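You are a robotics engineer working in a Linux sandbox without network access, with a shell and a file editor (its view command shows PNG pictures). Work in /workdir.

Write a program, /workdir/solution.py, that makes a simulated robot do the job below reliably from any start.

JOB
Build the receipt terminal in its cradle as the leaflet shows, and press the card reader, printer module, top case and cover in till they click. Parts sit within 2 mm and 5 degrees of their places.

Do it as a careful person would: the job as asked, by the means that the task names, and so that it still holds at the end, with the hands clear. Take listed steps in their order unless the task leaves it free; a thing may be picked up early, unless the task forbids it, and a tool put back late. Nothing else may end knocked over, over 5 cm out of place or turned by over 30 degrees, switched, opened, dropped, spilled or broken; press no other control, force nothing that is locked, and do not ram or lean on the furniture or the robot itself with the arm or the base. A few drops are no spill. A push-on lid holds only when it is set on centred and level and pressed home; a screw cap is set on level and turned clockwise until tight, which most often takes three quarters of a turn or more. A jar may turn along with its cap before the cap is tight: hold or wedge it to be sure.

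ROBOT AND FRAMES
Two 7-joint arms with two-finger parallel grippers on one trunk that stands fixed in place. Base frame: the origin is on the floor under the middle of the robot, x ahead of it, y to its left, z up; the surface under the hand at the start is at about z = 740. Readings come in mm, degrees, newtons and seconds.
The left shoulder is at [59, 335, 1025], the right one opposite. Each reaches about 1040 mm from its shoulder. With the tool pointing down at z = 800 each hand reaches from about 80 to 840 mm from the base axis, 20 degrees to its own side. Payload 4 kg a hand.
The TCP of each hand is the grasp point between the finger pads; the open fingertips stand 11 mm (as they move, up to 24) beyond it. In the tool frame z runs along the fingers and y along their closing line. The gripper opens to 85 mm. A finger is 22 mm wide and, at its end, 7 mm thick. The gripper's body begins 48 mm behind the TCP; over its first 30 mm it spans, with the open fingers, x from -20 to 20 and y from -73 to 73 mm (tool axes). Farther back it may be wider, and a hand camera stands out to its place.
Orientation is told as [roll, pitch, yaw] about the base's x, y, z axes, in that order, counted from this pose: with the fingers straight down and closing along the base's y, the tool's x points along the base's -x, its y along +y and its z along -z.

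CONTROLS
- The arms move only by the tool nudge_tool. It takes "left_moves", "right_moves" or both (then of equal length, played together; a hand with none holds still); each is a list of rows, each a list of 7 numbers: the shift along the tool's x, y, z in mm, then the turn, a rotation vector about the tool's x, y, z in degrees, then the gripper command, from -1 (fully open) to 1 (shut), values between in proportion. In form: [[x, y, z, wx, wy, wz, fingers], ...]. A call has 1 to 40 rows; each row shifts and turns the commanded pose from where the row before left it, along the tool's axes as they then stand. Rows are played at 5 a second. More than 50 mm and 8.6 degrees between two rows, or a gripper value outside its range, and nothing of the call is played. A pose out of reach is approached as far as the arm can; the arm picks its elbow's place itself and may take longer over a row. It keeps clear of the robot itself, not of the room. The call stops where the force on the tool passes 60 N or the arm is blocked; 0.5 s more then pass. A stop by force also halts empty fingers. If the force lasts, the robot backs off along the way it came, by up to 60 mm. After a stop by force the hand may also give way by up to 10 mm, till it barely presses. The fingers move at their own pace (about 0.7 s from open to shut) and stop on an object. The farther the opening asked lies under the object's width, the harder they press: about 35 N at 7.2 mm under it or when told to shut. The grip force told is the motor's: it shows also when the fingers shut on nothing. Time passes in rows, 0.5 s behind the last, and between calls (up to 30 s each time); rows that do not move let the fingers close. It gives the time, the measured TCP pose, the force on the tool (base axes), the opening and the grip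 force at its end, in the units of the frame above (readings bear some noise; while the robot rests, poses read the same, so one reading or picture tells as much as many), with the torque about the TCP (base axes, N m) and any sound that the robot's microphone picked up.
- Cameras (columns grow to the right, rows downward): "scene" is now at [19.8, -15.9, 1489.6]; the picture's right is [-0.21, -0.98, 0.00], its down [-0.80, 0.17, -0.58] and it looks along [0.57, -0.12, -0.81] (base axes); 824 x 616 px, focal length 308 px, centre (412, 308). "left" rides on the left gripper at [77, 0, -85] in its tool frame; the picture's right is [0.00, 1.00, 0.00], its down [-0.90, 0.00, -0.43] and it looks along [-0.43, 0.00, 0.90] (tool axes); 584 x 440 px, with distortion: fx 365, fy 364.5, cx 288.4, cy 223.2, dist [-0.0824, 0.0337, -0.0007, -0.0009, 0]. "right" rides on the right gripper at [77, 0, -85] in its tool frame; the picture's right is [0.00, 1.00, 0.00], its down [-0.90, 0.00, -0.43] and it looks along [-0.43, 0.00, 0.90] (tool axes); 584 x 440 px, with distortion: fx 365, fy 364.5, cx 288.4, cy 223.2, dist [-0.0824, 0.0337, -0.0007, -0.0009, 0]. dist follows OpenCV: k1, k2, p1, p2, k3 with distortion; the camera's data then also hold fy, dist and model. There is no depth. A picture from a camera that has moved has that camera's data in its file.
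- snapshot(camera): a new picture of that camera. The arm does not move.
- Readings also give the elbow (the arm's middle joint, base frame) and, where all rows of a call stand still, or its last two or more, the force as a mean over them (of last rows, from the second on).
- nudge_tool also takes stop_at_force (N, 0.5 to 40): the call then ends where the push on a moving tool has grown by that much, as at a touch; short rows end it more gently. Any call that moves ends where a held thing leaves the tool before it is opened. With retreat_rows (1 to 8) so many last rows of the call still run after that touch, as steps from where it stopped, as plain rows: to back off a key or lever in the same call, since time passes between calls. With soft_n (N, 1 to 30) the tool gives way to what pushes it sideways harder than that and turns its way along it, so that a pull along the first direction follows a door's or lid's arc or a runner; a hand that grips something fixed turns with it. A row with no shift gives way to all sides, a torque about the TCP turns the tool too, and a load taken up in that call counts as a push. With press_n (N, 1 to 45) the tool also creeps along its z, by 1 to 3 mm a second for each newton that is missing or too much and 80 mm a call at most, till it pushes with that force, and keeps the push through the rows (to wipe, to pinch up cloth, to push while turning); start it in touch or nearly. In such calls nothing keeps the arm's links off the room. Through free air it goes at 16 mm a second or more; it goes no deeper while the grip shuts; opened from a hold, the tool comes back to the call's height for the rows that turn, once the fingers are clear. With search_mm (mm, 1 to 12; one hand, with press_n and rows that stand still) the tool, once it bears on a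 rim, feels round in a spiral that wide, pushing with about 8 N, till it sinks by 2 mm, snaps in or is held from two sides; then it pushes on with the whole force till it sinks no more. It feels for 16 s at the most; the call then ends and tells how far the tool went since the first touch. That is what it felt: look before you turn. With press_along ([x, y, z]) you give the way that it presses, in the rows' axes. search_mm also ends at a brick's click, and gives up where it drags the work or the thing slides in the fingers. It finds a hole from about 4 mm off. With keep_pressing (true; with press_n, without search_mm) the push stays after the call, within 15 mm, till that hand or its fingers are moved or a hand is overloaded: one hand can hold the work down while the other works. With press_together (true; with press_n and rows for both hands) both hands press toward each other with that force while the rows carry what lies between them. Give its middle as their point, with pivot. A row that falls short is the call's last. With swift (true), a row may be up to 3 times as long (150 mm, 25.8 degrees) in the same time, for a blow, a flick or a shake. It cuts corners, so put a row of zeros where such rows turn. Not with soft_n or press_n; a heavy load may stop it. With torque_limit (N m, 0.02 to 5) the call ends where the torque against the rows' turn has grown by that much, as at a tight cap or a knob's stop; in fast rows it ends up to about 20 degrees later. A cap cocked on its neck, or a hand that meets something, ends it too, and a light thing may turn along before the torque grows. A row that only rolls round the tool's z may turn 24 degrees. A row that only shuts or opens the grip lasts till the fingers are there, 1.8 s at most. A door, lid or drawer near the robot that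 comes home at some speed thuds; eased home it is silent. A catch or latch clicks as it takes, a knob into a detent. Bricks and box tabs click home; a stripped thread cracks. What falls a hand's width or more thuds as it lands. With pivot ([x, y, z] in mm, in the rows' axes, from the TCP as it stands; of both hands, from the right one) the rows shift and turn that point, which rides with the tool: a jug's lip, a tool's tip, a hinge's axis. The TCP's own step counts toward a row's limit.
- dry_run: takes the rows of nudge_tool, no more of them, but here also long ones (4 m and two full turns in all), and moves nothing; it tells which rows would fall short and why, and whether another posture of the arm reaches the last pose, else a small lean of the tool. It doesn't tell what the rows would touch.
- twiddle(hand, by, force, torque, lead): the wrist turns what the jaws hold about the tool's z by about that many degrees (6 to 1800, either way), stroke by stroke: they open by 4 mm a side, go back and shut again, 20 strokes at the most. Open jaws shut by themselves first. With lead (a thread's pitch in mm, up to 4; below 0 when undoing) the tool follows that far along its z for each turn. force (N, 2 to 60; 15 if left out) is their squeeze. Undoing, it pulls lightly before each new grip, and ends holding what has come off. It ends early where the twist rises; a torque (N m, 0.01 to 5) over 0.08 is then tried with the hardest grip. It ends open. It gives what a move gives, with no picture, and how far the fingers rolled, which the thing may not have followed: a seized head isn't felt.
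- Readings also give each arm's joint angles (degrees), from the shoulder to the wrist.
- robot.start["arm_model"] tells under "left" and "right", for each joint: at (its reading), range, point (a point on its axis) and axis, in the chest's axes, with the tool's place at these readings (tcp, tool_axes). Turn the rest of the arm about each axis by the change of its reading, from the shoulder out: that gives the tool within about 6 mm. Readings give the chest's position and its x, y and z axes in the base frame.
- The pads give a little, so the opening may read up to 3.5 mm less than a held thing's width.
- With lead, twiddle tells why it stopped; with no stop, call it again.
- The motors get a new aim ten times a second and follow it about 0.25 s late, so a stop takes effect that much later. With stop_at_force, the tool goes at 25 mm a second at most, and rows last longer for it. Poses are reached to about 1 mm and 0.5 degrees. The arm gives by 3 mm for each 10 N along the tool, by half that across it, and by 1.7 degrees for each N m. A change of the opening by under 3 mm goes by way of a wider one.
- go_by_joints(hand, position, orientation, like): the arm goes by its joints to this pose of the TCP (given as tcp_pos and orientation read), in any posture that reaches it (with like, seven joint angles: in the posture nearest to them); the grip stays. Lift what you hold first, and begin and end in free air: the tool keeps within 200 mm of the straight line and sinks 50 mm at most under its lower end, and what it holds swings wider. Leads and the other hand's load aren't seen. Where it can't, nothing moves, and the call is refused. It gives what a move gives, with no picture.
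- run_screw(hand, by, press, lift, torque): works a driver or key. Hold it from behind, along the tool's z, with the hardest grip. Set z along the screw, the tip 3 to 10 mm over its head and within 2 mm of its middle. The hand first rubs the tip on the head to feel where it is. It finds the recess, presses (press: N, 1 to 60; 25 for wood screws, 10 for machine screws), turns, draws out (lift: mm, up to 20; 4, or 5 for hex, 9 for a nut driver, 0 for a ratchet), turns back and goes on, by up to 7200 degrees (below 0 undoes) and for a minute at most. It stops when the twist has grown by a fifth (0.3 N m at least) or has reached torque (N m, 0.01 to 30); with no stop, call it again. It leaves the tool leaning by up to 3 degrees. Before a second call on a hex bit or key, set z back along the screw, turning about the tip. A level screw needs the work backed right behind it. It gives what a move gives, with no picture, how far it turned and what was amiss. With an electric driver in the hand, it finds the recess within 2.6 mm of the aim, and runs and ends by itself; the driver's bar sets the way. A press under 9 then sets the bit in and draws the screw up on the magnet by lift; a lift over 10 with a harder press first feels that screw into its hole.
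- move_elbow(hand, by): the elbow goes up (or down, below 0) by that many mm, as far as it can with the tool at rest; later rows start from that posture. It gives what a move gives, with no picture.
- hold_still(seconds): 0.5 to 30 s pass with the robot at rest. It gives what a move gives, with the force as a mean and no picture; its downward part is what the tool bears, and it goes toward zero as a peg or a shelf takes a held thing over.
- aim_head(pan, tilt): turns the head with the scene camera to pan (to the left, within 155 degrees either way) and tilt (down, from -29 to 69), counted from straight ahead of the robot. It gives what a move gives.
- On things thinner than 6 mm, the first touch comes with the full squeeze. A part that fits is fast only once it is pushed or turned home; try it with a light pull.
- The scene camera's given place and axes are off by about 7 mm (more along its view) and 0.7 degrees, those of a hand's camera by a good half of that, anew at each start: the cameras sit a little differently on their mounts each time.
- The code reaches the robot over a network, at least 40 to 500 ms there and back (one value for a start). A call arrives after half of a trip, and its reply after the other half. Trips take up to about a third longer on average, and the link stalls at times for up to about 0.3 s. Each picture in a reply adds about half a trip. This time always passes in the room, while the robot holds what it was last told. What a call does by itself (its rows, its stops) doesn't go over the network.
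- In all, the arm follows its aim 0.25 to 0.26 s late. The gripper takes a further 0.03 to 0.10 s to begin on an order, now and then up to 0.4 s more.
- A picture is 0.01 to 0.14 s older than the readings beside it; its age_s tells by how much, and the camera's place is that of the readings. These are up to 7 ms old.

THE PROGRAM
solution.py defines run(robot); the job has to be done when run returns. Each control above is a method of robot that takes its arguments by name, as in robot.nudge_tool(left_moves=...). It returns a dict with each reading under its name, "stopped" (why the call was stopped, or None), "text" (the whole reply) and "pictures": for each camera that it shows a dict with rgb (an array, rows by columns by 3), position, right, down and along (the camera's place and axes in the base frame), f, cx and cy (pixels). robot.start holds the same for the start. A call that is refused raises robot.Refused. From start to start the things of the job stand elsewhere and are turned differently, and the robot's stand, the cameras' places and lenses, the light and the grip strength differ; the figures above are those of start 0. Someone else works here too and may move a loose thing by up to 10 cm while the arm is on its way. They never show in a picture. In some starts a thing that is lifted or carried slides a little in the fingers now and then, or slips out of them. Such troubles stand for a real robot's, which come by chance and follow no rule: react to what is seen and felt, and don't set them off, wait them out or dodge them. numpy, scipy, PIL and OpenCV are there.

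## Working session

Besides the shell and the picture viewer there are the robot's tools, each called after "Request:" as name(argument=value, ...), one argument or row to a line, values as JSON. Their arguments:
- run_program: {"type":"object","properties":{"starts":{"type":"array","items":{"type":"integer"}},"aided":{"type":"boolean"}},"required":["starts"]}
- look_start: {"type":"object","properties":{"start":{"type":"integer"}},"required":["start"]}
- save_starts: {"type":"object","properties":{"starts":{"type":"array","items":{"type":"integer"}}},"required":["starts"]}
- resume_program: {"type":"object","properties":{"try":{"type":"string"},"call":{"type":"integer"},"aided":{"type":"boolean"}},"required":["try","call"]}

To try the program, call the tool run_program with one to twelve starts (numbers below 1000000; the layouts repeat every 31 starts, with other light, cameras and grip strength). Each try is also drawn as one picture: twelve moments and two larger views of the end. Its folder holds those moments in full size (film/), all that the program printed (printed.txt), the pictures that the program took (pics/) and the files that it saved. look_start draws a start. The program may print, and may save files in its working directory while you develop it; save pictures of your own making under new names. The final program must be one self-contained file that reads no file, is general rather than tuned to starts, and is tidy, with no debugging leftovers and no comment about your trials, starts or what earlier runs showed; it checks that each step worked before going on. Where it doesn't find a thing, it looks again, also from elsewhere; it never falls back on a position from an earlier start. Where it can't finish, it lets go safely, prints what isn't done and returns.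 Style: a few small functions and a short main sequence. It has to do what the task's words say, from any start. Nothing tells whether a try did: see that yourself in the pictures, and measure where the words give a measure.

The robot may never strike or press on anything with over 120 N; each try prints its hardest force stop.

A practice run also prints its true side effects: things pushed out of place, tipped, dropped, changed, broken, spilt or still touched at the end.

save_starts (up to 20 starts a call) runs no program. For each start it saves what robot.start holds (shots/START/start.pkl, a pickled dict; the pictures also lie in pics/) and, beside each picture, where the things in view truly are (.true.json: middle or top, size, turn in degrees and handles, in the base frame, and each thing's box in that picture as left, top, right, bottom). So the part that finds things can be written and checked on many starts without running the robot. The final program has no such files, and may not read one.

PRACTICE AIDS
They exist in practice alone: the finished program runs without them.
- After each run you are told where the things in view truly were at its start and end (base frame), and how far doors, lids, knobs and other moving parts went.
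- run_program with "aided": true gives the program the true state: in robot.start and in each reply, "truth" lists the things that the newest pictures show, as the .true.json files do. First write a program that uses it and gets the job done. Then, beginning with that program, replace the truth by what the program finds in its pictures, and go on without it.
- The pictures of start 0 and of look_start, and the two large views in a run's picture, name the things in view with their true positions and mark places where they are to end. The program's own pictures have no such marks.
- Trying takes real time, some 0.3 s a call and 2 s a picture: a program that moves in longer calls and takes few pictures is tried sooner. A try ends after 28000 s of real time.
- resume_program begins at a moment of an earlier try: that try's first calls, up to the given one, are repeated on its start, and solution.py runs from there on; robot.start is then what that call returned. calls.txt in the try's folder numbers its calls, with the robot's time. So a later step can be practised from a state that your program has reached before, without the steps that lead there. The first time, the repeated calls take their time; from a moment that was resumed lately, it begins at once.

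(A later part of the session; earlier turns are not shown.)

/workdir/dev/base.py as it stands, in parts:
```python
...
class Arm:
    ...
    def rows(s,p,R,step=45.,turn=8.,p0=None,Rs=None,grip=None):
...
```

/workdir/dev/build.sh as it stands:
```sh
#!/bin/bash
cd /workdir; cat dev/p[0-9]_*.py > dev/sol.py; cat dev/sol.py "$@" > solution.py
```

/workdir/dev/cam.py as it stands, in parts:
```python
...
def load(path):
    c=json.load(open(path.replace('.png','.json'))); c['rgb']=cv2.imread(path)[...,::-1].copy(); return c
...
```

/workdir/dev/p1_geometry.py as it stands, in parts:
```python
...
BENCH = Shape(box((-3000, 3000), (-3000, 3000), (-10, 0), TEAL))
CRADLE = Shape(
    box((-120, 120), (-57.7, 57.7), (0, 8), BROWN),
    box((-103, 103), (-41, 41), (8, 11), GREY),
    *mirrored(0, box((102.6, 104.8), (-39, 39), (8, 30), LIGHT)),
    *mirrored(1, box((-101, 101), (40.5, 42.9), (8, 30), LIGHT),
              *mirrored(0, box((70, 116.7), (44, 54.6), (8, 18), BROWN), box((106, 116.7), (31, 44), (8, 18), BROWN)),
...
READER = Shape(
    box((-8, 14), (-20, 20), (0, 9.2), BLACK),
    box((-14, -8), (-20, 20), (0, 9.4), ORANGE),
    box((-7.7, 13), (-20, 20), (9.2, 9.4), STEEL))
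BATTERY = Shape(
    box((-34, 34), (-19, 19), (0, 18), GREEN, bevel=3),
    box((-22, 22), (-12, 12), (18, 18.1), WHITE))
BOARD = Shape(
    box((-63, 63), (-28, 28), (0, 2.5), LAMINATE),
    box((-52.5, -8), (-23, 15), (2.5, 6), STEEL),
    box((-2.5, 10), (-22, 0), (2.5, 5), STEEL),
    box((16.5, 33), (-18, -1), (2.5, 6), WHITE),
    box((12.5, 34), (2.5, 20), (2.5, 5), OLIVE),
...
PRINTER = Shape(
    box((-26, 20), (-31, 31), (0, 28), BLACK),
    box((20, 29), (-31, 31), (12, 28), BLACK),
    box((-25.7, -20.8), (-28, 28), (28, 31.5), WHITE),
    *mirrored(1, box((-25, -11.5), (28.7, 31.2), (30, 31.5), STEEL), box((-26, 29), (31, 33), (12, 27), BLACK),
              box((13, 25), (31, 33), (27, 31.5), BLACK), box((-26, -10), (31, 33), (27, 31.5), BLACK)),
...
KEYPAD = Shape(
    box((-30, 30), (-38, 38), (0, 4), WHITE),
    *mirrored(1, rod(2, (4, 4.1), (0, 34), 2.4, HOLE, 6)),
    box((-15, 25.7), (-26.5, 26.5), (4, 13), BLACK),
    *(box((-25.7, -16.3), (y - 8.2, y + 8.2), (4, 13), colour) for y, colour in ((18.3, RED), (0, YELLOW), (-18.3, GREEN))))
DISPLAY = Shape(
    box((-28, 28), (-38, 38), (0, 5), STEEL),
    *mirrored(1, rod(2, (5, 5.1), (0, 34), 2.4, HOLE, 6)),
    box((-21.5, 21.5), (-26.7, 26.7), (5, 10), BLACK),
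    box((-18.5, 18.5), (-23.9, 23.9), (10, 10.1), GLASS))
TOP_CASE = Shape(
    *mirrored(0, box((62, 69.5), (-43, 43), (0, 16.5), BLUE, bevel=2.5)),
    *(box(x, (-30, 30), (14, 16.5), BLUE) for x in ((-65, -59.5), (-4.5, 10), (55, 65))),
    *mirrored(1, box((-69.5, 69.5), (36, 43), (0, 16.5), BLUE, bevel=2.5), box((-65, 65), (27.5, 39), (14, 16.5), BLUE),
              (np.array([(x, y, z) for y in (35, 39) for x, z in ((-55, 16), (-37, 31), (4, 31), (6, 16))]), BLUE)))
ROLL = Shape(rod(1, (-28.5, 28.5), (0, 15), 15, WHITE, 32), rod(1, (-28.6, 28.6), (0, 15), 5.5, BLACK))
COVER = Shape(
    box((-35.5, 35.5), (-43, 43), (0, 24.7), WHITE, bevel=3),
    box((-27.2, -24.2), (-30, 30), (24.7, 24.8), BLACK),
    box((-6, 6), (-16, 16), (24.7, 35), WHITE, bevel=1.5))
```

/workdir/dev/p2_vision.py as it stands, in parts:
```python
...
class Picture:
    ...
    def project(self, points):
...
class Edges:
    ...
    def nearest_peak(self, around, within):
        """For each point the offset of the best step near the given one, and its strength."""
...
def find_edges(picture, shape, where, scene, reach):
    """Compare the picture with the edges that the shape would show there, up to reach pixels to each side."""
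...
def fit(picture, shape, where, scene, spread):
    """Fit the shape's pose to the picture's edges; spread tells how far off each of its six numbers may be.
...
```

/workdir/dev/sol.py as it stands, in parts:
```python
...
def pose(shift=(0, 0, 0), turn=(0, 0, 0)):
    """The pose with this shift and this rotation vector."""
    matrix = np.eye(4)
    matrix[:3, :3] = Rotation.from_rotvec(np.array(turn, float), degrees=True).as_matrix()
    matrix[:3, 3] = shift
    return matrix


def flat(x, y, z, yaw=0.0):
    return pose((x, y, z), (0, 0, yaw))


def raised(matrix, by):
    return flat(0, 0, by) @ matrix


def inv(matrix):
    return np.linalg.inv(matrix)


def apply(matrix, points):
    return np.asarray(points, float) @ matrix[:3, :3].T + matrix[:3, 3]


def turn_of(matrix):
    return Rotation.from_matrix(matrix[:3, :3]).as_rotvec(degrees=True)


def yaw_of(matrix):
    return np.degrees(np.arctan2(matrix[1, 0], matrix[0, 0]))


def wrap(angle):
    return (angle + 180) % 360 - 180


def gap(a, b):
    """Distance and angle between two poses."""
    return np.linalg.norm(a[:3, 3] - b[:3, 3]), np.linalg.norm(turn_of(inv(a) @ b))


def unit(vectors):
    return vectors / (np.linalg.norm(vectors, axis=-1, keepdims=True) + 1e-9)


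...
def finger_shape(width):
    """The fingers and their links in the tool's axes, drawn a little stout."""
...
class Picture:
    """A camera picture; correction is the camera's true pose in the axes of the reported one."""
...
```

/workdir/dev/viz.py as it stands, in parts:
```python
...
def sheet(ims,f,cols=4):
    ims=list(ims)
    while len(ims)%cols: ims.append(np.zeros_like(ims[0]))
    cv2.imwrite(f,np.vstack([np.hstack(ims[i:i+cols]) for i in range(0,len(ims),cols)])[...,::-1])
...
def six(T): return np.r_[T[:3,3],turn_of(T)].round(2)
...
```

```bash
cd /workdir; cat > /tmp/a.py <<'E'
import sys; sys.path.insert(0,'dev')
from viz import *
import json
log=pickle.load(open('runs/005_start18/log.pkl','rb'))
print([k for k in log[0][4]])
st=pickle.load(open('shots/0/start.pkl','rb'))
print(st.keys()); print(st['arm_model']['left'])
zs=set();gaps=[];ch=[]
def rect(t):
    a=np.radians(t['yaw']);u=np.array([np.cos(a),np.sin(a)]);v=np.array([-u[1],u[0]]);c=np.array(t['centre'][:2]);w,h=t['size'][:2]
    s=np.linspace(-.5,.5,30)
    return np.vstack([c+u*w*k*.5+np.outer(s,v)*h for k in(-1,1)]+[c+v*h*k*.5+np.outer(s,u)*w for k in(-1,1)])
for s in range(31):
    T={}
    for c in ['scene','left','right']:
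        for t in json.load(open(f'shots/{s}/pics/000_{c}.true.json'))['things']: T[t['name']]=t
    zs.add(T['bottom case']['foot_top_z'][0])
    st=pickle.load(open(f'shots/{s}/start.pkl','rb'));ch.append([*st['chest position'],*st['left_tcp_pos'],*st['right_tcp_pos'],*st['left_orientation'],*st['right_orientation']])
    T['bottom case']['size']=[115.4,240,30]
    N=[n for n in T if 'board rest' not in n]
    g=sorted((np.linalg.norm(rect(T[a])[:,None]-rect(T[b]),axis=2).min().round(),a[-6:],b[-6:]) for i,a in enumerate(N) for b in N[:i])
    gaps.append(g[0])
print(zs);print(sorted(gaps)[:12]);ch=np.array(ch);print(ch.min(0));print(ch.max(0))
E
python /tmp/a.py; sed -n 1,12p runs/005_start18/printed.txt | cut -c1-250; grep -c . runs/005_start18/printed.txt
```

```text
['stopped', 'text', 'taken', 'pictures']
dict_keys(['stopped', 'text', 't', 'left_tcp_pos', 'left_orientation', 'left_force', 'left_wrist_torque', 'left_grip_width', 'left_gripper_force', 'left_joint angles', 'left_elbow', 'right_tcp_pos', 'right_orientation', 'right_force', 'right_wrist_torque', 'right_grip_width', 'right_gripper_force', 'right_joint angles', 'right_elbow', 'chest position', 'chest axes', 'head pan, tilt', 'pictures', 'arm_model'])
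{'at': [-7.23, 26.79, -37.02, 81.25, 16.15, 77.28, 149.61], 'range': [[-175.0, 175.0], [-126.0, 126.0], [-175.0, 175.0], [2.0, 145.0], [-175.0, 175.0], [-117.0, 117.0], [-175.0, 175.0]], 'point': [[60.0, 330.0, -128.4], [59.3, 335.3, 0.0], [152.6, 353.6, 187.8], [243.9, 360.0, 377.3], [416.6, 251.8, 333.2], [505.7, 199.4, 309.9], [505.6, 199.2, 142.4]], 'axis': [[0.0, 0.0, -1.0], [-0.1258, 0.9921, 0.0], [0.4472, 0.0567, 0.8926], [0.4328, 0.8597, -0.2714], [0.8417, -0.4932, -0.22], [0.5055, 0.8628, -0.0001], [0.0001, -0.0001, -1.0]], 'slides': [False, False, False, False, False, False, False], 'tcp': [505.6, 199.2, 0.4], 'tool_axes': [[-1.0, -0.0003, -0.0001], [-0.0003, 1.0, -0.0001], [0.0001, -0.0001, -1.0]]}
right go [ 420. -400. 1050.] [0. 0. 0.] -> [ 419.4 -400.2 1050.6] [0.1, -0.1, 0.0] None t 2.2 [-57.5, 16.5, -59.7, 95.0, 14.5, 76.8, 175.5] []
left go [475.6 246.4 900. ] [0. 0. 0.] -> [475.6 247.8 900.8] [-0.1, 0.1, 0.0] None t 4.1 [-2.4, 26.6, -18.8, 102.9, 10.4, 52.3, 159.1] []
left go [573.3 308.  821.3] [ 0. 24.  0.] -> [573.2 307.4 820.6] [-0.1, 23.9, -0.2] None t 5.8 [-4.1, 59.4, -14.6, 58.1, 10.0, 87.5, 171.5] []
left go [512.4 308.  832.2] [  0. -22.   0.] -> [511.6 307.  832.4] [0.0, -22.2, 0.1] None t 8.8 [-2.5, 27.7, -8.2, 125.4, 47.4, 7.3, 129.7] []
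left go [538.3 241.  900. ] [0. 0. 0.] -> [539.3 242.  898.9] [0.1, 0.1, 0.2] None t 11.2 [-11.4, 37.4, -35.6, 89.9, 24.1, 60.6, 149.1] []
left go [607.7 175.  848.3] [ 0. 24.  0.] -> [607.1 172.4 851.6] [0.1, 24.2, -0.2] None t 13.2 [5.4, 68.9, -31.9, 34.6, 20.6, 103.4, 156.7] []
left go [529.  175.  851.1] [  0. -22.   0.] -> [530.3 176.4 848.4] [0.0, -22.0, 0.2] None t 16.1 [4.6, 32.2, -26.1, 114.9, 59.0, 26.6, 103.3] []
left go [624.2 158.2 900. ] [0. 0. 0.] -> [624.4 158.  900.3] [-0.1, -0.1, 0.1] None t 18.5 [-2.6, 52.0, -44.2, 65.4, 34.7, 74.9, 141.5] []
left go [746.6 140.  829.9] [ 0. 12.  0.] -> [712.4 145.4 846.8] [0.1, 8.6, 0.0] None t 21.1 [13.5, 78.8, -38.8, 5.2, 35.8, 105.4, 162.7] []
left go [700.4 140.  833.2] [  0. -22.   0.] -> [701.5 138.7 833.4] [0.0, -21.8, -0.3] None t 23.8 [0.1, 53.8, -38.3, 78.8, 56.8, 45.7, 122.2] []
left go [615.2 116.4 900. ] [0. 0. 0.] -> [614.4 115.6 900.9] [-0.2, -0.3, 0.1] None t 25.8 [0.7, 53.6, -47.7, 64.2, 37.7, 76.4, 136.0] []
left go [572.3  94.  816.3] [ 0. 24.  0.] -> [573.5  94.  814.4] [0.2, 24.4, 0.3] None t 27.6 [7.9, 72.5, -46.3, 40.9, 30.3, 98.0, 143.5] []
158Traceback (most recent call last):
  File "/tmp/a.py", line 21, in <module>
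    g=sorted((np.linalg.norm(rect(T[a])[:,None]-rect(T[b]),axis=2).min().round(),a[-6:],b[-6:]) for i,a in enumerate(N) for b in N[:i])
  File "/tmp/a.py", line 21, in <genexpr>
    g=sorted((np.linalg.norm(rect(T[a])[:,None]-rect(T[b]),axis=2).min().round(),a[-6:],b[-6:]) for i,a in enumerate(N) for b in N[:i])
                             ~~~~^^^^^^
  File "/tmp/a.py", line 10, in rect
    a=np.radians(t['yaw']);u=np.array([np.cos(a),np.sin(a)]);v=np.array([-u[1],u[0]]);c=np.array(t['centre'][:2]);w,h=t['size'][:2]
                 ~^^^^^^^
KeyError: 'yaw'
```

```bash
cd /workdir; sed -i "s/if 'board rest' not in n\]/if 'board rest' not in n and 'yaw' in T[n]]/" /tmp/a.py; python /tmp/a.py | tail -4; cat > /tmp/b.py <<'E'
import re,numpy as np
from scipy.spatial.transform import Rotation as Rot
out=[]
for f in ['runs/005_start18/printed.txt','runs/006_start18/printed.txt','runs/004_start0/printed.txt']:
  for l in open(f):
    m=re.match(r'(left|right) go .*-> \[(.*?)\] \[(.*?)\] \S+ t \S+ \[(.*?)\]',l)
    if not m: continue
    s=1 if m[1]=='left' else -1;p=np.array(m[2].split(),float);o=eval(m[3]);j=eval(m[4])
    R=Rot.from_euler('xyz',o,degrees=True).as_matrix();z=R[:,2];ax=np.cross([0,0,1],z);lean=ax/(np.linalg.norm(ax)+1e-9)*np.arccos(min(1,z[2]))
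    Y=Rot.from_rotvec(-lean).as_matrix()@R;yaw=np.degrees(np.arctan2(Y[1,0],Y[0,0]))
    w=p+309.5*z-np.array([59,s*335,1025]);az=np.degrees(np.arctan2(w[1],w[0]))
    mid=(yaw+j[6]-az)%360
    out.append((s,np.hypot(*w[:2]),az,np.degrees(np.linalg.norm(lean)),yaw,j[6],mid,j[4],j[5]))
out=np.array(out);np.set_printoptions(suppress=True,linewidth=200)
for s in(1,-1):
    o=out[out[:,0]==s];o=o[np.argsort(o[:,1])];print(o[::3].round())
E
python /tmp/b.py
```

```text
{748.0}
[(np.float64(1.0), 'r roll', ' board'), (np.float64(4.0), 'm case', 'module'), (np.float64(5.0), 'm case', ' cover'), (np.float64(5.0), 'm case', 'module'), (np.float64(6.0), 'm case', 'module'), (np.float64(7.0), 'm case', 'isplay'), (np.float64(10.0), 'm case', 'isplay'), (np.float64(14.0), 'm case', 'r roll'), (np.float64(16.0), 'm case', 'isplay'), (np.float64(16.0), 'm case', 'module'), (np.float64(17.0), 'm case', 'attery'), (np.float64(17.0), 'm case', 'keypad')]
[  -0.2   -0.2 1024.6  409.7   78.5  995.9  403.2 -292.4  985.8   -0.1   -0.2    0.    -0.1   -0.1    0. ]
[   0.2    0.3 1025.   544.3  339.  1095.2  534.8  -92.5 1091.6    0.     0.     0.1    0.1    0.     0. ]
[[   1.  305.   -5.   24.  180.  -49.  136.   45.   -5.]
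 [   1.  344.   -9.    0.    0.  151.  160.   21.   24.]
 [   1.  346.   -9.    0.    0.  153.  162.   19.   24.]
 [   1.  347.   -9.    0.    0.  149.  158.   23.   25.]
 [   1.  373.  -25.   24. -180.  -58.  147.   36.   13.]
 [   1.  392.  -38.   22.  -90. -116.  193.  -14.   17.]
 [   1.  401.  -69.   24.  180.  -97.  152.   32.   23.]
 [   1.  426.  -12.    0.    0.  159.  171.   10.   52.]
 [   1.  446.  -26.    0.  -90. -111.  186.   -5.   53.]
 [   1.  485.   13.   22.  -90.  -64.  193.  -20.   50.]
 [   1.  493.  -10.    0.  -90.  -97.  183.   -2.   57.]
 [   1.  501.  -12.    0.   90.   78.  180.    1.   58.]
 [   1.  508.   -1.   22.  -90.  -80.  191.  -18.   49.]
 [   1.  529.  -23.   24.   90.   51.  164.   19.   40.]
 [   1.  539.  -44.    0.   -1.  114.  157.   31.   67.]
 [   1.  554.  -43.    0. -180.  -46.  177.    5.   64.]
 [   1.  577.  -40.   22. -180.  -44.  176.    0.   70.]
 [   1.  592.  -17.    0.    0.  142.  159.   35.   75.]
 [   1.  595.  -22.    0.    0.  136.  158.   38.   76.]
 [   1.  602.  -33.   24.  -90. -125.  178.   12.   72.]
 [   1.  606.  -38.   24.    0.  123.  161.   21.   77.]
 [   1.  613.  -22.    0.   90.   51.  163.   30.   77.]
 [   1.  620.  -19.   24.   90.   58.  168.   19.   53.]
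 [   1.  625.  -61.   25.  -90. -151.  179.    7.   80.]
 [   1.  640.   -2.   24.   -0.  172.  174.   10.   88.]
 [   1.  649.  -34.    0.  -90. -123.  182.   -3.   78.]
 [   1.  653.  -35.    0.  180.  -35.  179.    3.   79.]
 [   1.  677.  -14.   22.  180.  -17.  176.    4.   96.]
 [   1.  704.  -46.   22.   90.   38.  174.   32.   99.]
 [   1.  724.  -39.   15.  -90. -126.  183.    3.  103.]
 [   1.  728.  -31.   18.    0.  145.  176.   30.  112.]
 [   1.  732.  -27.   22.   90.   67.  183.   50.  105.]]
[[  -1.  257.   41.   24. -180.  -56.   83.   19.   -6.]
 [  -1.  300.   -2.   22.   -0.  104.  106.   81.   29.]
 [  -1.  365.    0.   24.  -90.   99.    9.  -13.   26.]
 [  -1.  387.   29.    0.   -0.  128.   99.   24.   52.]
 [  -1.  401.   29.   20.    0.  106.   77.   52.   29.]
 [  -1.  416.   12.    0.  180.    2.  170.  -14.   52.]
 [  -1.  458.    9.   24. -180.   -3.  169.   -5.   14.]
 [  -1.  472.   17.   22.  -90.   50.  303.   32.   56.]
 [  -1.  478.   19.   24.   90. -110.  321.    8.   51.]
 [  -1.  486.    3.   25.  -90.   87.  355.   -4.   43.]
 [  -1.  488.    7.   20.   90.  -64.   19.  -44.   54.]
 [  -1.  494.   23.   20.   -0.  119.   96.   48.   38.]
 [  -1.  501.   15.   24.  -90.   77.  332.   -5.   38.]
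 [  -1.  515.   18.   22.   90.  -93.  338.  -22.   43.]
 [  -1.  526.   19.   22. -180.  -22.  140.    1.   68.]
 [  -1.  540.   33.   22.    0.  107.   74.   59.   48.]
 [  -1.  557.   18.   24.   -0.  135.  117.   30.   79.]
 [  -1.  563.   11.    0.    0.  139.  128.   46.   78.]
 [  -1.  570.   20.    0. -180.  -13.  147.   -9.   66.]
 [  -1.  571.   29.   22.  -90.   48.  288.   24.   66.]
 [  -1.  579.   22.    0.   -0.  132.  110.   41.   76.]
 [  -1.  584.   21.    0.   90. -108.  320.   -5.   68.]
 [  -1.  590.    6.   20.   90.  -72.   12.  -42.   66.]
 [  -1.  594.   22.    0.  180.  -19.  139.   -3.   69.]
 [  -1.  604.   29.    0.    0.  129.  100.   38.   78.]
 [  -1.  607.   28.    0.   90. -114.  308.   -6.   71.]
 [  -1.  614.   29.    0. -180.  -27.  125.   -3.   72.]
 [  -1.  617.   18.    5.  180.  -12.  150.  -11.   72.]
 [  -1.  634.  -10.   24.  -90.   94.   14.    3.   66.]
 [  -1.  648.   41.   22.  -90.   45.  273.   17.   82.]
 [  -1.  662.   35.   40.   -1.  114.   79.   48.   39.]
 [  -1.  673.   29.   20.  -90.   56.  297.   22.   84.]
 [  -1.  686.   13.   24.    0.  149.  137.   40.  101.]
 [  -1.  692.   25.    8. -180.  -24.  131.   -5.   87.]
 [  -1.  718.    5.   12.    0.  166.  161.   49.  103.]
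 [  -1.  726.   22.   15.   -0.  156.  134.   40.  112.]]
```

```bash
cd /workdir; cat > dev/p3_motion.py <<'E'


# ---------------------------------------------------------------- moving

DOWN = np.diag([-1.0, 1, -1, 1])
CAMERA = np.array([[0, -0.9026, -0.4305, 77], [1, 0, 0, 0], [0, -0.4305, 0.9026, -85], [0, 0, 0, 1]])
WRIST, ARM_REACH = 309.5, 718


class Trouble(Exception):
    """A step did not work."""


def tool_pose(position, spin, lean=(0, 0, 0)):
    """The tool pointing down, spun about the vertical and then leant by a rotation vector."""
    return pose(position, lean) @ flat(0, 0, 0, spin) @ DOWN


def lean_of(tool):
    return unit(np.cross(tool[:3, 2], (0, 0, 1))) * -np.degrees(np.arccos(np.clip(-tool[2, 2], -1, 1)))


class Hand:
    """One arm with its gripper and camera; aim is the pose that it was last told, tool the one that it reads."""

    def __init__(self, robot, side):
        self.robot, self.side, self.sign = robot, side, 1 if side == "left" else -1
        self.shoulder = np.array([59, 335 * self.sign, 1025])
        self.opening, self.correction = 85, np.eye(4)
        self.read(robot.start)
        self.aim = self.tool

    def read(self, reply):
        turn = Rotation.from_euler("xyz", reply[self.side + "_orientation"], degrees=True).as_rotvec(degrees=True)
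        self.tool = pose(reply[self.side + "_tcp_pos"], turn) @ DOWN
        self.width, self.roll = reply[self.side + "_grip_width"], reply[self.side + "_joint angles"][6]
        self.reply = reply

    def stretch(self, tool):
        """From the shoulder to the wrist."""
        return apply(tool, (0, 0, -WRIST)) - self.shoulder

    def spin_of(self, tool, roll=0):
        """The tool's spin, counted as the last joint has to follow it, and that joint's angle (near roll)."""
        stretch = self.stretch(tool)
        middle = np.degrees(np.arctan2(stretch[1], stretch[0])) + self.sign * (175 - roll)
        beyond = wrap(yaw_of(pose(turn=-lean_of(tool)) @ tool @ DOWN) - middle)
        return middle + beyond, roll - self.sign * beyond

    def reaches(self, tool):
        return 330 < np.linalg.norm(self.stretch(tool)) < ARM_REACH and abs(self.spin_of(tool)[1]) < 173

    def rows_to(self, targets, step):
        """Rows that lead from the aim through the targets."""
        poses, last = [self.aim], np.r_[self.aim[:3, 3], self.spin_of(self.aim, self.roll)[0], lean_of(self.aim)]
        for target in targets:
            goal = np.r_[target[:3, 3], self.spin_of(target)[0], lean_of(target)]
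            if abs(wrap(goal[3] - last[3])) < 10 and np.linalg.norm(goal[:3] - last[:3]) < 100:
                goal[3] = last[3] + wrap(goal[3] - last[3])
            count = 1 + int(max(np.linalg.norm(goal[:3] - last[:3]) / step, np.linalg.norm(goal[3:] - last[3:]) / 8))
            poses += [tool_pose(p[:3], p[3], p[4:]) for p in np.linspace(last, goal, count + 1)[1:]]
            last = goal
        steps = [inv(a) @ b for a, b in zip(poses, poses[1:])]
        return [[*map(float, (*step[:3, 3], *turn_of(step), 1 - self.opening / 42.5))] for step in steps]

    def play(self, rows, **options):
        """Play the rows; tells whether they ran to their end."""
        for first in range(0, len(rows), 40):
            self.read(self.robot.nudge_tool(**{self.side + "_moves": rows[first:first + 40]}, **options))
            if self.reply["stopped"]:
                return False
        return True

    def move(self, *targets, step=40):
        """Go through free air."""
        done = self.play(self.rows_to(targets, step))
        miss, turn = gap(self.tool, targets[-1])
        self.aim = targets[-1] if done and miss < 4 and turn < 1.5 else self.tool
        if miss > 10 or turn > 4:
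            raise Trouble(f"the {self.side} hand did not get to its place ({self.reply['stopped']})")

    def creep(self, target, force=5, step=2):
        """Go slowly until something pushes back with this force; tells whether something did."""
        done = self.play(self.rows_to([target], step), stop_at_force=force)
        self.aim = target if done else self.tool
        return not done

    def grip(self, opening):
        self.opening = float(np.clip(opening, 0, 85))
        self.play([[0, 0, 0, 0, 0, 0, 1 - self.opening / 42.5]])

    def look(self):
        self.read(self.robot.hold_still(seconds=0.5))
        data = self.robot.snapshot(camera=self.side)["pictures"][self.side]
        data = dict(data, position=(self.tool @ CAMERA)[:3, 3])
        return Picture(data, self.correction, [(finger_shape(self.width), self.tool)])

    def viewpoint(self, point, distance, roll=140):
        """A pose, as upright as the arm's reach allows, from which the camera faces this point."""
        away = unit((point - self.shoulder) * (1, 1, 0))
        spin = np.degrees(np.arctan2(away[1], away[0])) + self.sign * (175 - roll)
        for lean in range(0, 50, 3):
            tool = tool_pose((0, 0, 0), spin, lean * np.cross(away, (0, 0, 1)))
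            tool[:3, 3] = point - apply(tool @ CAMERA, (0, 0, distance))
            if np.linalg.norm(self.stretch(tool)) < ARM_REACH - 10:
                break
        return tool

    def park(self):
        self.move(tool_pose((400, 400 * self.sign, 980), 60 * self.sign))
E
cat > dev/t_survey.py <<'E'


import pickle
def run(robot):
    log=[]
    truth={t['name']:t for t in robot.start['truth']}
    hands=[Hand(robot,'left'),Hand(robot,'right')]
    def shot(h,tag):
        h.read(robot.hold_still(seconds=0.5))
        r=robot.snapshot(camera=h.side)
        for t in r.get('truth',[]): truth[t['name']]=t
        log.append(dict(tag=tag,side=h.side,data=r['pictures'][h.side],tool=h.tool,width=h.width,truth=r.get('truth')))
        print(tag,h.side,h.tool[:3,3].round(1),np.round(gap(h.tool,h.aim),1),h.roll,np.round(h.spin_of(h.tool),0),h.reply['t'])
    hands[1].park()
    for h in hands:
        for x,y in((400,340),(620,330),(620,110),(400,110)):
            h.move(tool_pose((x,y*h.sign,1005),h.sign*(15 if y>200 else 0)));shot(h,'survey')
        c=np.array([*truth['bottom case']['centre'][:2],760.])
        for k,roll in enumerate((150,105,60,15,-30,-75,-120,-160)):
            h.move(h.viewpoint(c,(280,180)[k%2],roll));shot(h,'cal')
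        b=np.array(truth['green battery']['centre'])
        if b[1]*h.sign>0:
            for roll in (-150,-60,30,120):
                h.move(h.viewpoint(b,220,roll));
                h.move(h.viewpoint(b,170,roll));shot(h,'batt')
                h.move(h.viewpoint(b,220,roll));
        h.move(raised(h.aim,60));h.park()
    pickle.dump(dict(log=log,truth=truth,start=robot.start['pictures']),open('log.pkl','wb'))
E
python - <<'E'
import sys;sys.path.insert(0,'dev')
import subprocess;subprocess.run('bash dev/build.sh dev/t_survey.py',shell=True)
from sol import *
t=tool_pose((1,2,3),40,(10,-5,0));print(lean_of(t),yaw_of(pose(turn=-lean_of(t))@t@DOWN))
import pickle
class R: start=pickle.load(open('shots/0/start.pkl','rb'))
h=Hand(R,'left');v=h.viewpoint(np.array([850,0,760.]),200);print(v.round(2),lean_of(v),h.stretch(v),h.spin_of(v),h.spin_of(h.aim,h.roll))
E
```

```text
[-9.99999995  4.99999997 -0.        ] 38.322166360990856
[[-9.1000e-01 -1.6000e-01  3.7000e-01  8.0592e+02]
 [-2.4000e-01  9.6000e-01 -1.6000e-01  1.3000e+01]
 [-3.3000e-01 -2.3000e-01 -9.1000e-01  8.4423e+02]
 [ 0.0000e+00  0.0000e+00  0.0000e+00  1.0000e+00]] [ 9.35956203 22.09974198 -0.        ] [ 631.00076313 -272.90634797  101.97225097] (np.float64(23.346732276383364), np.float64(128.26489866341774)) (np.float64(-3.552713678800501e-15), np.float64(158.1184543012462))
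```

```bash
cd /workdir; sed -i 's/(0, 0, 1))) \* -np.degrees/(0, 0, 1))) * np.degrees/' dev/p3_motion.py; bash dev/build.sh dev/t_survey.py; python - <<'E'
import sys;sys.path.insert(0,'dev')
from sol import *
t=tool_pose((1,2,3),40,(10,-5,0));print(lean_of(t),yaw_of(pose(turn=-lean_of(t))@t@DOWN))
E
```

```text
[ 9.99999995 -4.99999997  0.        ] 40.0
```

Request:
run_program(
  starts=[6,10],
  aided=true,
)

```text
start 6: the program ran to its end; ended at 133 s after 97 calls; force stops 0; side effects: none; picture: runs/007_start6/film.png
truly, at the start (base frame, mm): green battery middle [599.0, 402.0, 749.0], turned -158.0 degrees; main board middle [559.0, 290.0, 757.0], turned -77.0 degrees; keypad middle [518.0, -166.0, 746.0], turned 133.0 degrees; display middle [683.0, -70.0, 745.0], turned -123.0 degrees; small paper roll middle [522.0, 128.0, 755.0], turned -168.0 degrees; card reader middle [495.0, 29.0, 745.0], turned -5.0 degrees; terminal printer module middle [714.0, 321.0, 756.0], turned 1.0 degrees; top case middle [791.0, -284.0, 756.0], turned 132.0 degrees; printer cover middle [797.0, -73.0, 757.0], turned 72.0 degrees; bottom case middle [695.0, 60.0, 765.0], turned -90.0 degrees; roll rest middle [800.0, 330.0, 744.0], turned 0.0 degrees; module nest middle [655.0, -475.0, 750.0], turned -86.0 degrees
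truly, at the end (base frame, mm): green battery middle [599.0, 402.0, 749.0], turned -158.0 degrees; main board middle [559.0, 290.0, 757.0], turned -77.0 degrees; keypad middle [518.0, -166.0, 746.0], turned 133.0 degrees; display middle [683.0, -70.0, 745.0], turned -123.0 degrees; small paper roll middle [522.0, 128.0, 755.0], turned -168.0 degrees; card reader middle [495.0, 29.0, 745.0], turned -5.0 degrees; terminal printer module middle [714.0, 321.0, 756.0], turned 1.0 degrees; top case middle [791.0, -284.0, 756.0], turned 132.0 degrees; printer cover middle [797.0, -73.0, 757.0], turned 72.0 degrees; module nest middle [655.0, -475.0, 750.0], turned -86.0 degrees
survey left [ 400.7  339.5 1004.5] [1.  0.3] 149.5 [ 15. 161.] 6.0
survey left [ 619.9  329.9 1005.3] [0.3 0.3] 145.1 [ 15. 160.] 9.6
survey left [ 619.8  109.8 1005.2] [0.3 0.2] 141.2 [ -0. 153.] 13.2
survey left [ 400.7  109.8 1005.5] [0.9 0.2] 124.0 [ -0. 142.] 17.5
cal left [652.2  59.3 927.5] [0.9 0.3] 138.8 [  1. 149.] 21.2
cal left [695.1  58.5 837.9] [1.3 0.2] 99.4 [ 46. 105.] 24.8
cal left [679.6  23.4 929. ] [0.5 0.2] 51.6 [92. 57.] 28.3
cal left [696.1  58.  838.6] [2.1 0.1] 13.2 [136.  15.] 31.9
cal left [714.3  71.2 932.6] [1.  0.1] -29.5 [182. -28.] 35.4
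cal left [695.   60.3 837.6] [0.4 0.2] -72.8 [227. -75.] 39.6
cal left [685.9 107.1 926.6] [0.2 0.1] -111.6 [ 272. -116.] 43.0
cal left [694.9  59.8 837.5] [0.6 0.1] -152.4 [ 312. -160.] 46.6
batt left [601.7 399.5 817.1] [1.  0.1] -139.0 [ 332. -150.] 52.0
batt left [597.4 398.2 816.7] [0.9 0.1] -64.5 [242. -60.] 59.2
batt left [594.7 403.9 817.6] [0.9 0.2] 11.5 [152.  30.] 66.2
batt left [600.3 404.4 817.8] [1.1 0.2] 90.9 [ 62. 120.] 73.2
survey right [ 400.6 -341.6 1004.7] [1.7 0.2] 161.3 [-15. 161.] 82.3
survey right [ 618.8 -330.5 1006. ] [1.6 0.1] 154.0 [-15. 160.] 86.0
survey right [ 621.1 -111.4 1006.3] [2.2 0.1] 147.7 [ -0. 153.] 90.2
survey right [ 401.2 -110.1 1006.4] [1.8 0.1] 134.6 [ -0. 142.] 94.4
cal right [637.1  44.5 925.1] [2.7 0.2] 143.0 [  7. 148.] 99.1
cal right [683.5  53.6 838.5] [2.2 0.3] 102.2 [-38. 105.] 102.5
cal right [659.5  84.7 928.8] [1.  0.1] 56.8 [-83.  57.] 106.8
cal right [684.7  54.5 837. ] [0.7 0.4] 17.6 [-128.   15.] 110.3
cal right [700.   41.8 932.7] [0.6 0.2] -22.9 [-173.  -28.] 113.8
cal right [683.6  53.5 836.8] [1.5 0.2] -66.6 [-218.  -75.] 117.4
cal right [677.5   4.1 922.8] [1.2 0.3] -105.0 [-263. -116.] 120.8
cal right [683.8  53.9 837.6] [1.5 0.2] -146.4 [-303. -160.] 124.3

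start 10: the program ran to its end; ended at 139 s after 97 calls; force stops 0; side effects: none; picture: runs/007_start10/film.png
truly, at the start (base frame, mm): green battery middle [387.0, -87.0, 749.0], turned -58.0 degrees; main board middle [584.0, 76.0, 757.0], turned -64.0 degrees; keypad middle [418.0, -202.0, 746.0], turned -170.0 degrees; display middle [653.0, -299.0, 745.0], turned -143.0 degrees; small paper roll middle [734.0, 203.0, 755.0], turned -85.0 degrees; card reader middle [522.0, -252.0, 745.0], turned 75.0 degrees; terminal printer module middle [730.0, 38.0, 756.0], turned -112.0 degrees; top case middle [518.0, -435.0, 756.0], turned 71.0 degrees; printer cover middle [775.0, -275.0, 757.0], turned -87.0 degrees; bottom case middle [645.0, -140.0, 765.0], turned -90.0 degrees; roll rest middle [750.0, 130.0, 744.0], turned 0.0 degrees
truly, at the end (base frame, mm): green battery middle [387.0, -87.0, 749.0], turned -58.0 degrees; main board middle [584.0, 76.0, 757.0], turned -64.0 degrees; keypad middle [418.0, -202.0, 746.0], turned -170.0 degrees; display middle [653.0, -299.0, 745.0], turned -143.0 degrees; small paper roll middle [734.0, 203.0, 755.0], turned -85.0 degrees; card reader middle [522.0, -252.0, 745.0], turned 75.0 degrees; terminal printer module middle [730.0, 38.0, 756.0], turned -112.0 degrees; top case middle [518.0, -435.0, 756.0], turned 71.0 degrees; printer cover middle [775.0, -275.0, 757.0], turned -87.0 degrees; module nest middle [605.0, -675.0, 750.0], turned -86.0 degrees; bottom case middle [645.0, -140.0, 765.0], turned -90.0 degrees
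survey left [ 399.   339.7 1005.5] [1.2 0.3] 154.7 [ 15. 161.] 5.7
survey left [ 620.4  330.8 1005.7] [1.1 0.2] 147.4 [ 15. 159.] 9.6
survey left [ 620.8  110.2 1005.5] [1.  0.2] 143.0 [ -0. 153.] 13.5
survey left [ 401.   110.4 1004.7] [1.1 0.1] 127.4 [ -0. 142.] 18.1
cal left [ 590.4 -118.9  923.7] [1.5 0.2] 140.3 [-14. 149.] 23.1
cal left [ 635.  -131.8  836.5] [0.8 0.2] 99.2 [ 31. 105.] 27.6
cal left [ 607.2 -159.2  927.5] [0.9 0.1] 53.2 [76. 57.] 31.5
cal left [ 636.4 -132.4  836. ] [0.9 0.2] 12.9 [121.  15.] 35.3
cal left [ 652.5 -121.3  931.3] [1.4 0.1] -28.5 [166. -28.] 39.2
cal left [ 635.4 -131.9  836.6] [0.6 0.1] -72.3 [211. -75.] 43.1
cal left [635.2 -81.5 922. ] [0.8 0.2] -111.2 [ 256. -117.] 47.1
cal left [ 635.6 -131.9  835.9] [0.6 0.2] -152.1 [ 296. -160.] 50.8
survey right [ 399.5 -340.1 1005.9] [1.  0.1] 155.0 [-15. 161.] 62.7
survey right [ 619.1 -329.9 1005.2] [0.9 0.1] 147.7 [-15. 159.] 66.5
survey right [ 620.6 -110.9 1004.6] [1.2 0.1] 143.3 [  0. 153.] 70.2
survey right [ 400.  -110.5 1005.1] [0.5 0.1] 127.6 [  0. 142.] 74.2
cal right [ 601.3 -135.7  928. ] [0.9 0.2] 134.0 [ -6. 148.] 78.0
cal right [ 644.4 -140.1  838.2] [0.9 0.2] 95.3 [-52. 105.] 81.9
cal right [649.  -97.4 928.3] [1.3 0.1] 54.2 [-97.  56.] 85.8
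cal right [ 644.8 -140.1  837.9] [0.8 0.2] 15.5 [-142.   15.] 89.6
cal right [ 687.2 -144.7  928.2] [1.2 0.1] -22.7 [-186.  -28.] 93.6
cal right [ 644.6 -140.8  838.2] [1.1 0.1] -64.1 [-231.  -75.] 97.5
cal right [ 638.9 -183.5  927.8] [1.1 0.1] -101.0 [-276. -116.] 101.3
cal right [ 644.8 -139.7  838.1] [0.9 0.1] -139.4 [-317. -160.] 105.2
batt right [387.9 -83.2 818.1] [0.7 0.2] -127.1 [-288. -150.] 110.5
batt right [382.7 -86.1 818.2] [1.  0.1] -55.5 [-198.  -61.] 118.0
batt right [386.  -90.3 818. ] [0.7 0.2] 16.4 [-108.   30.] 125.4
batt right [389.5 -87.6 817.9] [1.3 0.2] 87.4 [-18. 120.] 132.9
```

```bash
cd /workdir; cat > /tmp/c.py <<'E'
import sys; sys.path.insert(0,'dev')
from viz import *
L=pickle.load(open('runs/007_start6/log.pkl','rb'))
ims=[e['data']['rgb'] for e in L['log'] if e['tag']=='survey']
sheet([ims[i] for i in (1,2,6,5,0,3,7,4)],'v/a.png',4)
ims=[]
for s in (6,10):
  L=pickle.load(open(f'runs/007_start{s}/log.pkl','rb'))
  ims+=[cv2.resize(e['data']['rgb'][110:330,180:400],None,fx=2,fy=2,interpolation=cv2.INTER_CUBIC) for e in L['log'] if e['tag']=='batt']
sheet(ims,'v/b.png',4)
E
python /tmp/c.py
```

```text
(no output)
```

View /workdir/v/a.png

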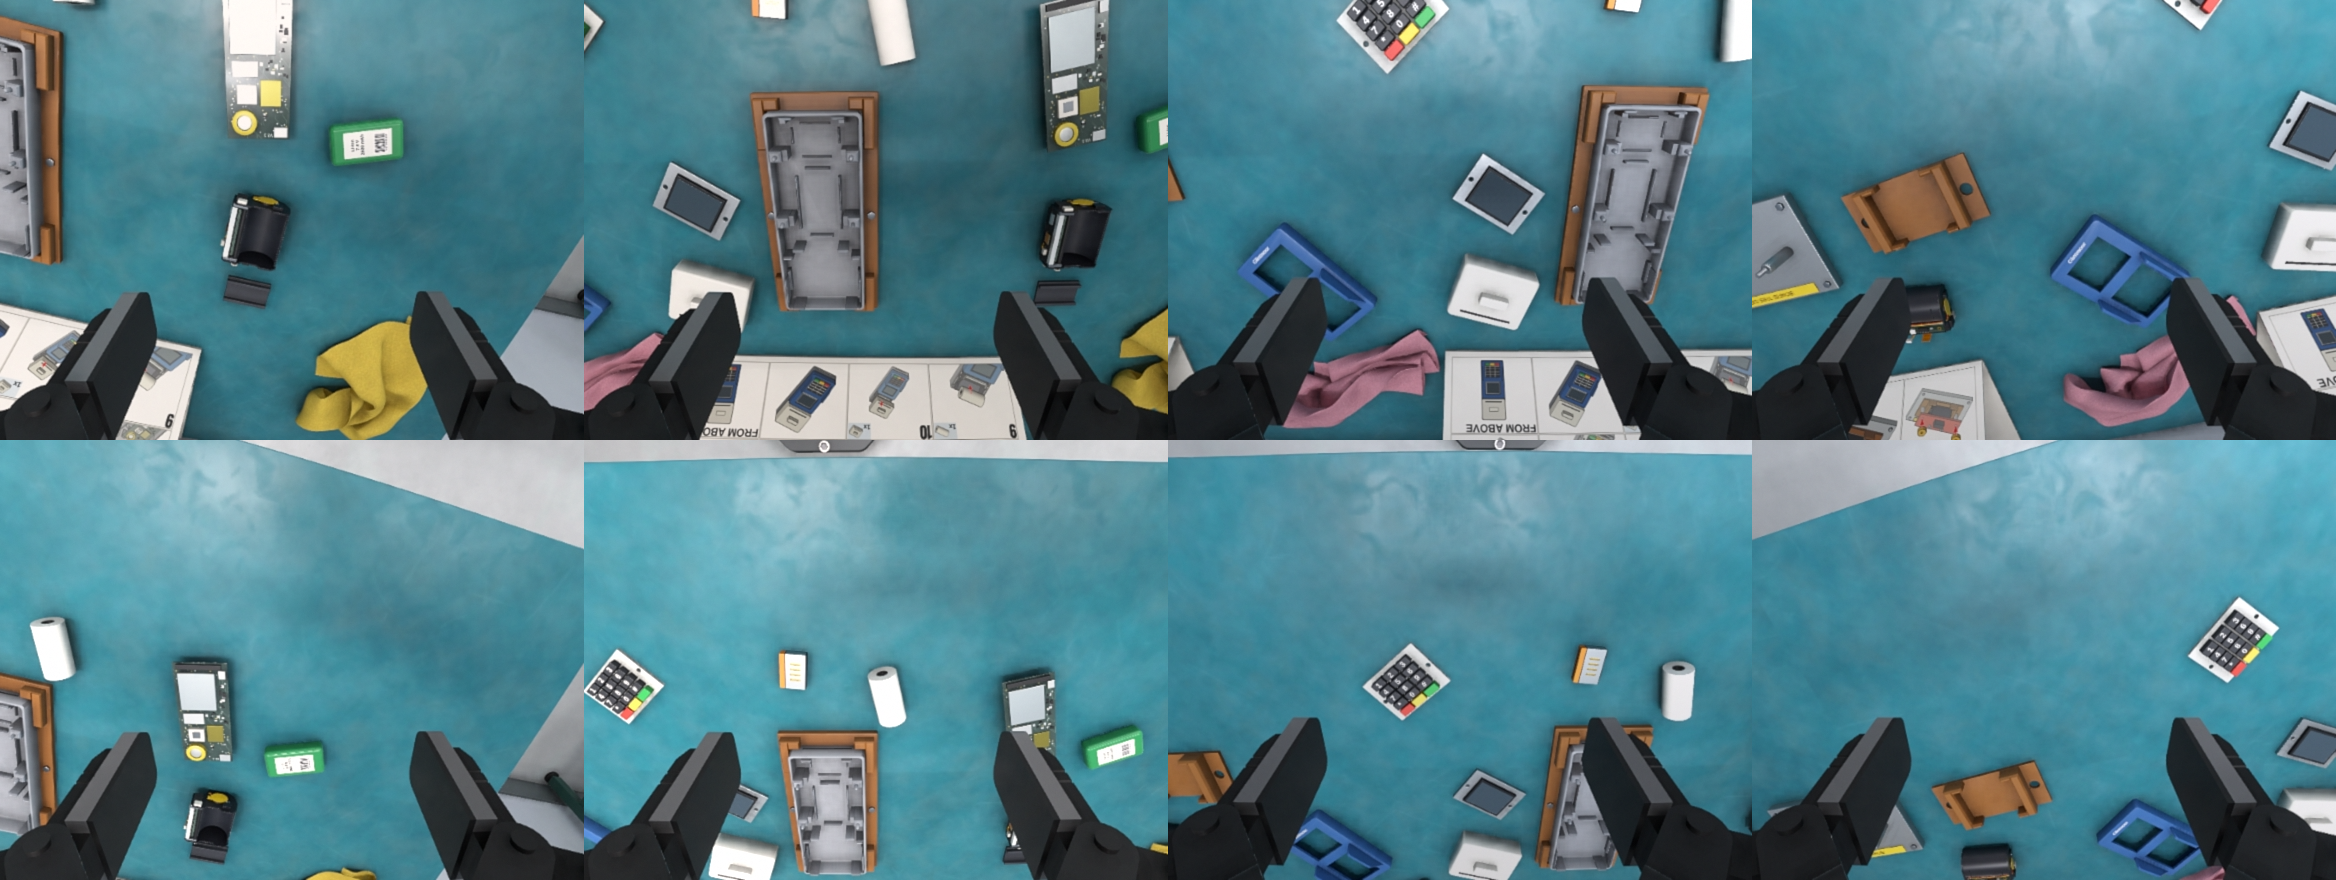

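View /workdir/v/b.png

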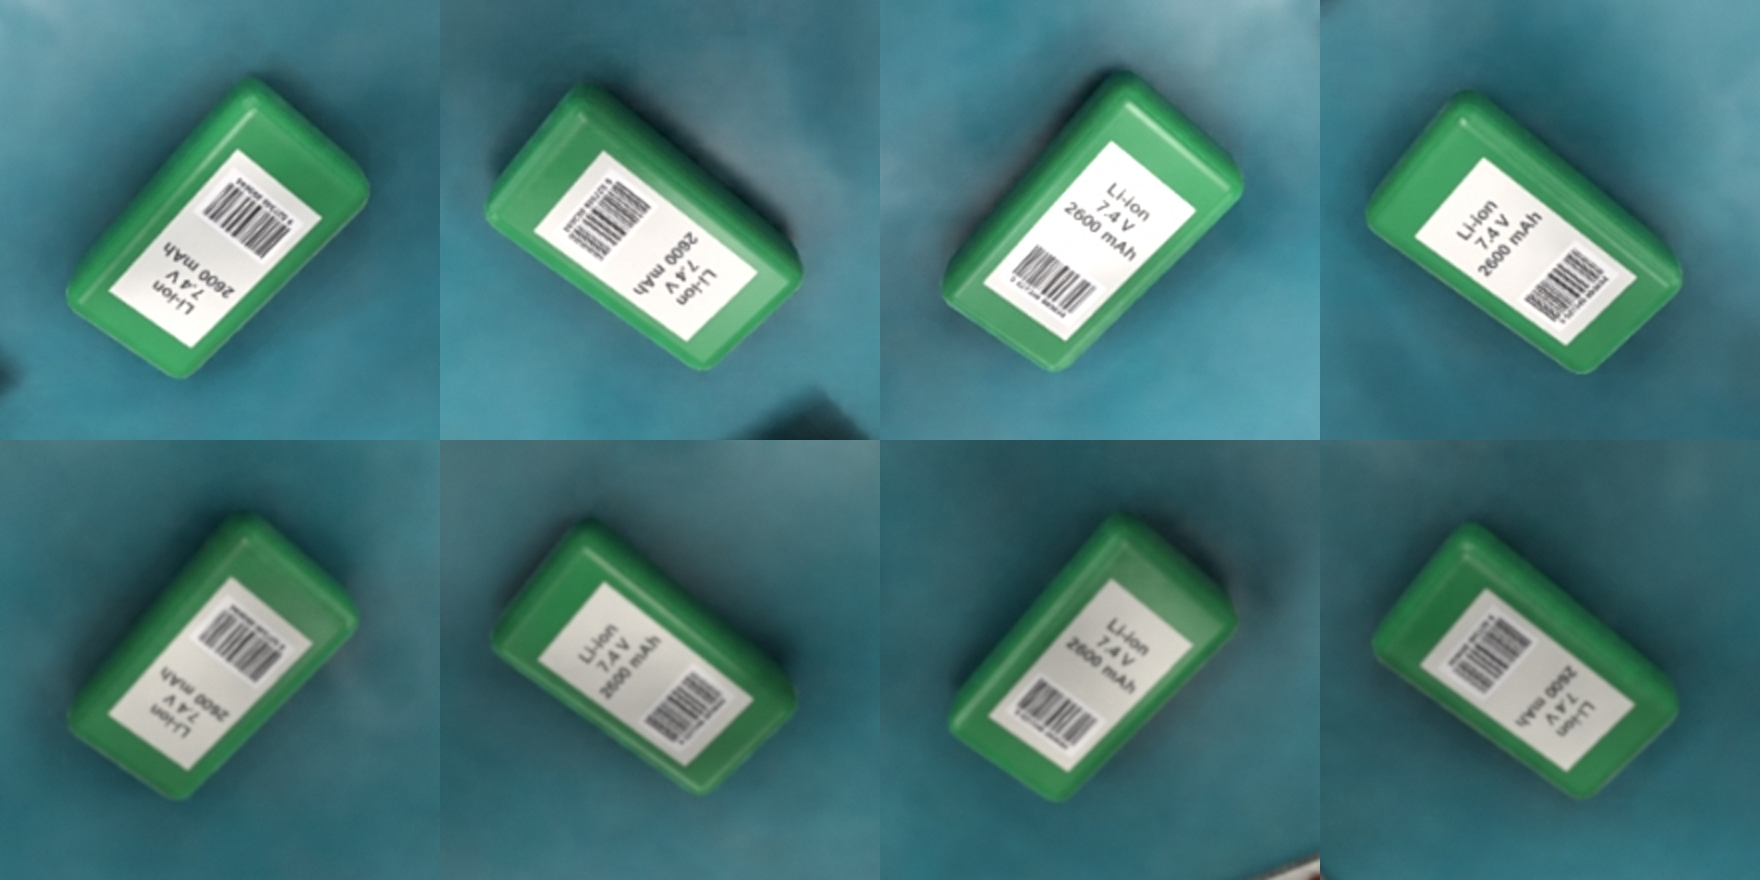

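```bash
cd /workdir; cat >> dev/p2_vision.py <<'E'


def calibrate(pictures, cradle):
    """The camera's correction and the cradle's pose that explain these pictures of the cradle best."""
    scene = [(BENCH, cradle)]
    seen = [fit(picture, CRADLE, cradle, scene, (4, 4, 7, 0.3, 0.3, 1.5))[0] for picture in pictures]
    numbers = np.zeros(10)

    def misses(numbers, matches):
        where, each = cradle @ flat(*numbers[6:]), [numbers[8:9]]
        for picture, points, pixels, normals in matches:
            picture.pose = picture.reported @ pose(numbers[:3], numbers[3:6])
            each.append(np.sum((picture.project(apply(where, points)) - pixels) * normals, 1))
        return np.concatenate(each)

    for scale in (3.0, 0.3, 0.3):
        matches = []
        for picture, where in zip(pictures, seen):
            edges = find_edges(picture, CRADLE, where, scene, 4)
            found, strength = edges.nearest_peak(np.zeros(len(edges.points)), 1.3)
            matches.append((picture, edges.points, edges.pixels + found[:, None] * edges.normals,
                            edges.normals * strength[:, None]))
        numbers = least_squares(misses, numbers, args=(matches,), loss="cauchy", f_scale=scale, max_nfev=15).x
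        error = np.median(np.abs(misses(numbers, matches)))
        seen = [cradle @ flat(*numbers[6:])] * len(pictures)
    return pose(numbers[:3], numbers[3:6]), seen[0], error
E
bash dev/build.sh; cat > dev/logs.py <<'E'
from viz import *
import time,glob
TRUE={'green battery':'battery','main board':'board','keypad':'keypad','display':'display','small paper roll':'roll','card reader':'reader','terminal printer module':'printer','top case':'top case','printer cover':'cover','bottom case':'cradle'}
SH=dict(cradle=CRADLE,reader=READER,battery=BATTERY,board=BOARD,printer=PRINTER,keypad=KEYPAD,display=DISPLAY,roll=ROLL,cover=COVER);SH['top case']=TOP_CASE
def tpose(t):
    z=740 if t['name']=='bottom case' else t['foot_top_z'][0]
    return flat(*t['centre'][:2],z,t['yaw']+90)
def picture(e,C=np.eye(4)):
    return Picture(dict(e['data'],position=(e['tool']@CAMERA)[:3,3]),C,[(finger_shape(e['width']),e['tool'])])
E
cat > /tmp/d.py <<'E'
import sys; sys.path.insert(0,'dev')
from logs import *
for s in (6,10):
  L=pickle.load(open(f'runs/007_start{s}/log.pkl','rb'));T=tpose(L['truth']['bottom case'])
  for side in ('left','right'):
    E=[e for e in L['log'] if e['tag']=='cal' and e['side']==side]
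    for sub in (range(8),(0,1,3,4,6,7),(0,3,4,7),(0,1,2,3,4)):
        t=time.time();C,W,err=calibrate([picture(E[i]) for i in sub],T@flat(3,-3,0,1.5))
        print(s,side,len(sub),six(C),six(inv(T)@W)[[0,1,2,5]],round(err,3),round(time.time()-t,1))
E
python /tmp/d.py
```

```text
6 left 8 [ 1.26 -1.98  2.7   0.04  0.32  0.11] [-0.36  0.07 -2.23  0.07] 0.285 7.2
6 left 6 [ 1.02 -2.27  2.92  0.    0.36 -0.09] [-0.37  0.02 -2.49  0.29] 0.282 3.9
6 left 4 [ 1.11 -3.08  4.25 -0.07  0.34 -0.43] [-0.31  0.01 -3.82  0.61] 0.277 2.7
6 left 5 [ 1.11 -2.05  2.55  0.01  0.35 -0.01] [-0.42  0.09 -2.2   0.17] 0.269 3.7
6 right 8 [ 0.74  2.9   3.23 -0.05 -0.1  -0.17] [-0.34  0.24 -1.44  0.3 ] 0.269 5.9
6 right 6 [ 0.61  2.96  3.18 -0.05 -0.08 -0.17] [-0.34  0.21 -1.42  0.29] 0.248 3.9
6 right 4 [ 0.32  0.01  8.19 -0.24  0.02  0.09] [ 0.43  0.64 -6.7   0.06] 0.254 2.6
6 right 5 [ 0.48  3.39  3.07  0.01 -0.04 -0.32] [-0.44  0.1  -1.11  0.47] 0.244 3.5
10 left 8 [ 0.07 -5.79  5.42  0.18 -0.05 -0.57] [-0.03 -0.14  0.29  0.3 ] 0.228 5.4
10 left 6 [-0.16 -5.47  5.05  0.22  0.   -0.73] [-0.03 -0.1   0.75  0.49] 0.224 4.0
10 left 4 [-0.08 -4.59  3.62  0.28 -0.   -0.87] [-0.23  0.06  2.31  0.63] 0.228 2.5
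10 left 5 [-0.16 -6.34  6.1   0.11  0.   -0.56] [ 0.07 -0.26 -0.4   0.31] 0.217 3.5
10 right 8 [  1.95  12.18 -27.9    0.09  -0.08  -0.3 ] [ 0.02 -0.08 25.56  0.3 ] 0.257 5.3
10 right 6 [ 1.98  1.21 -4.91  0.08 -0.08 -0.27] [ 0.08 -0.11  0.14  0.25] 0.256 3.8
10 right 4 [ 2.14  1.1  -4.76  0.06 -0.11 -0.03] [ 0.08 -0.12  0.14  0.01] 0.237 2.7
10 right 5 [ 2.17  1.41 -4.83  0.13 -0.11 -0.42] [ 0.13 -0.17  0.04  0.41] 0.25 3.0
```

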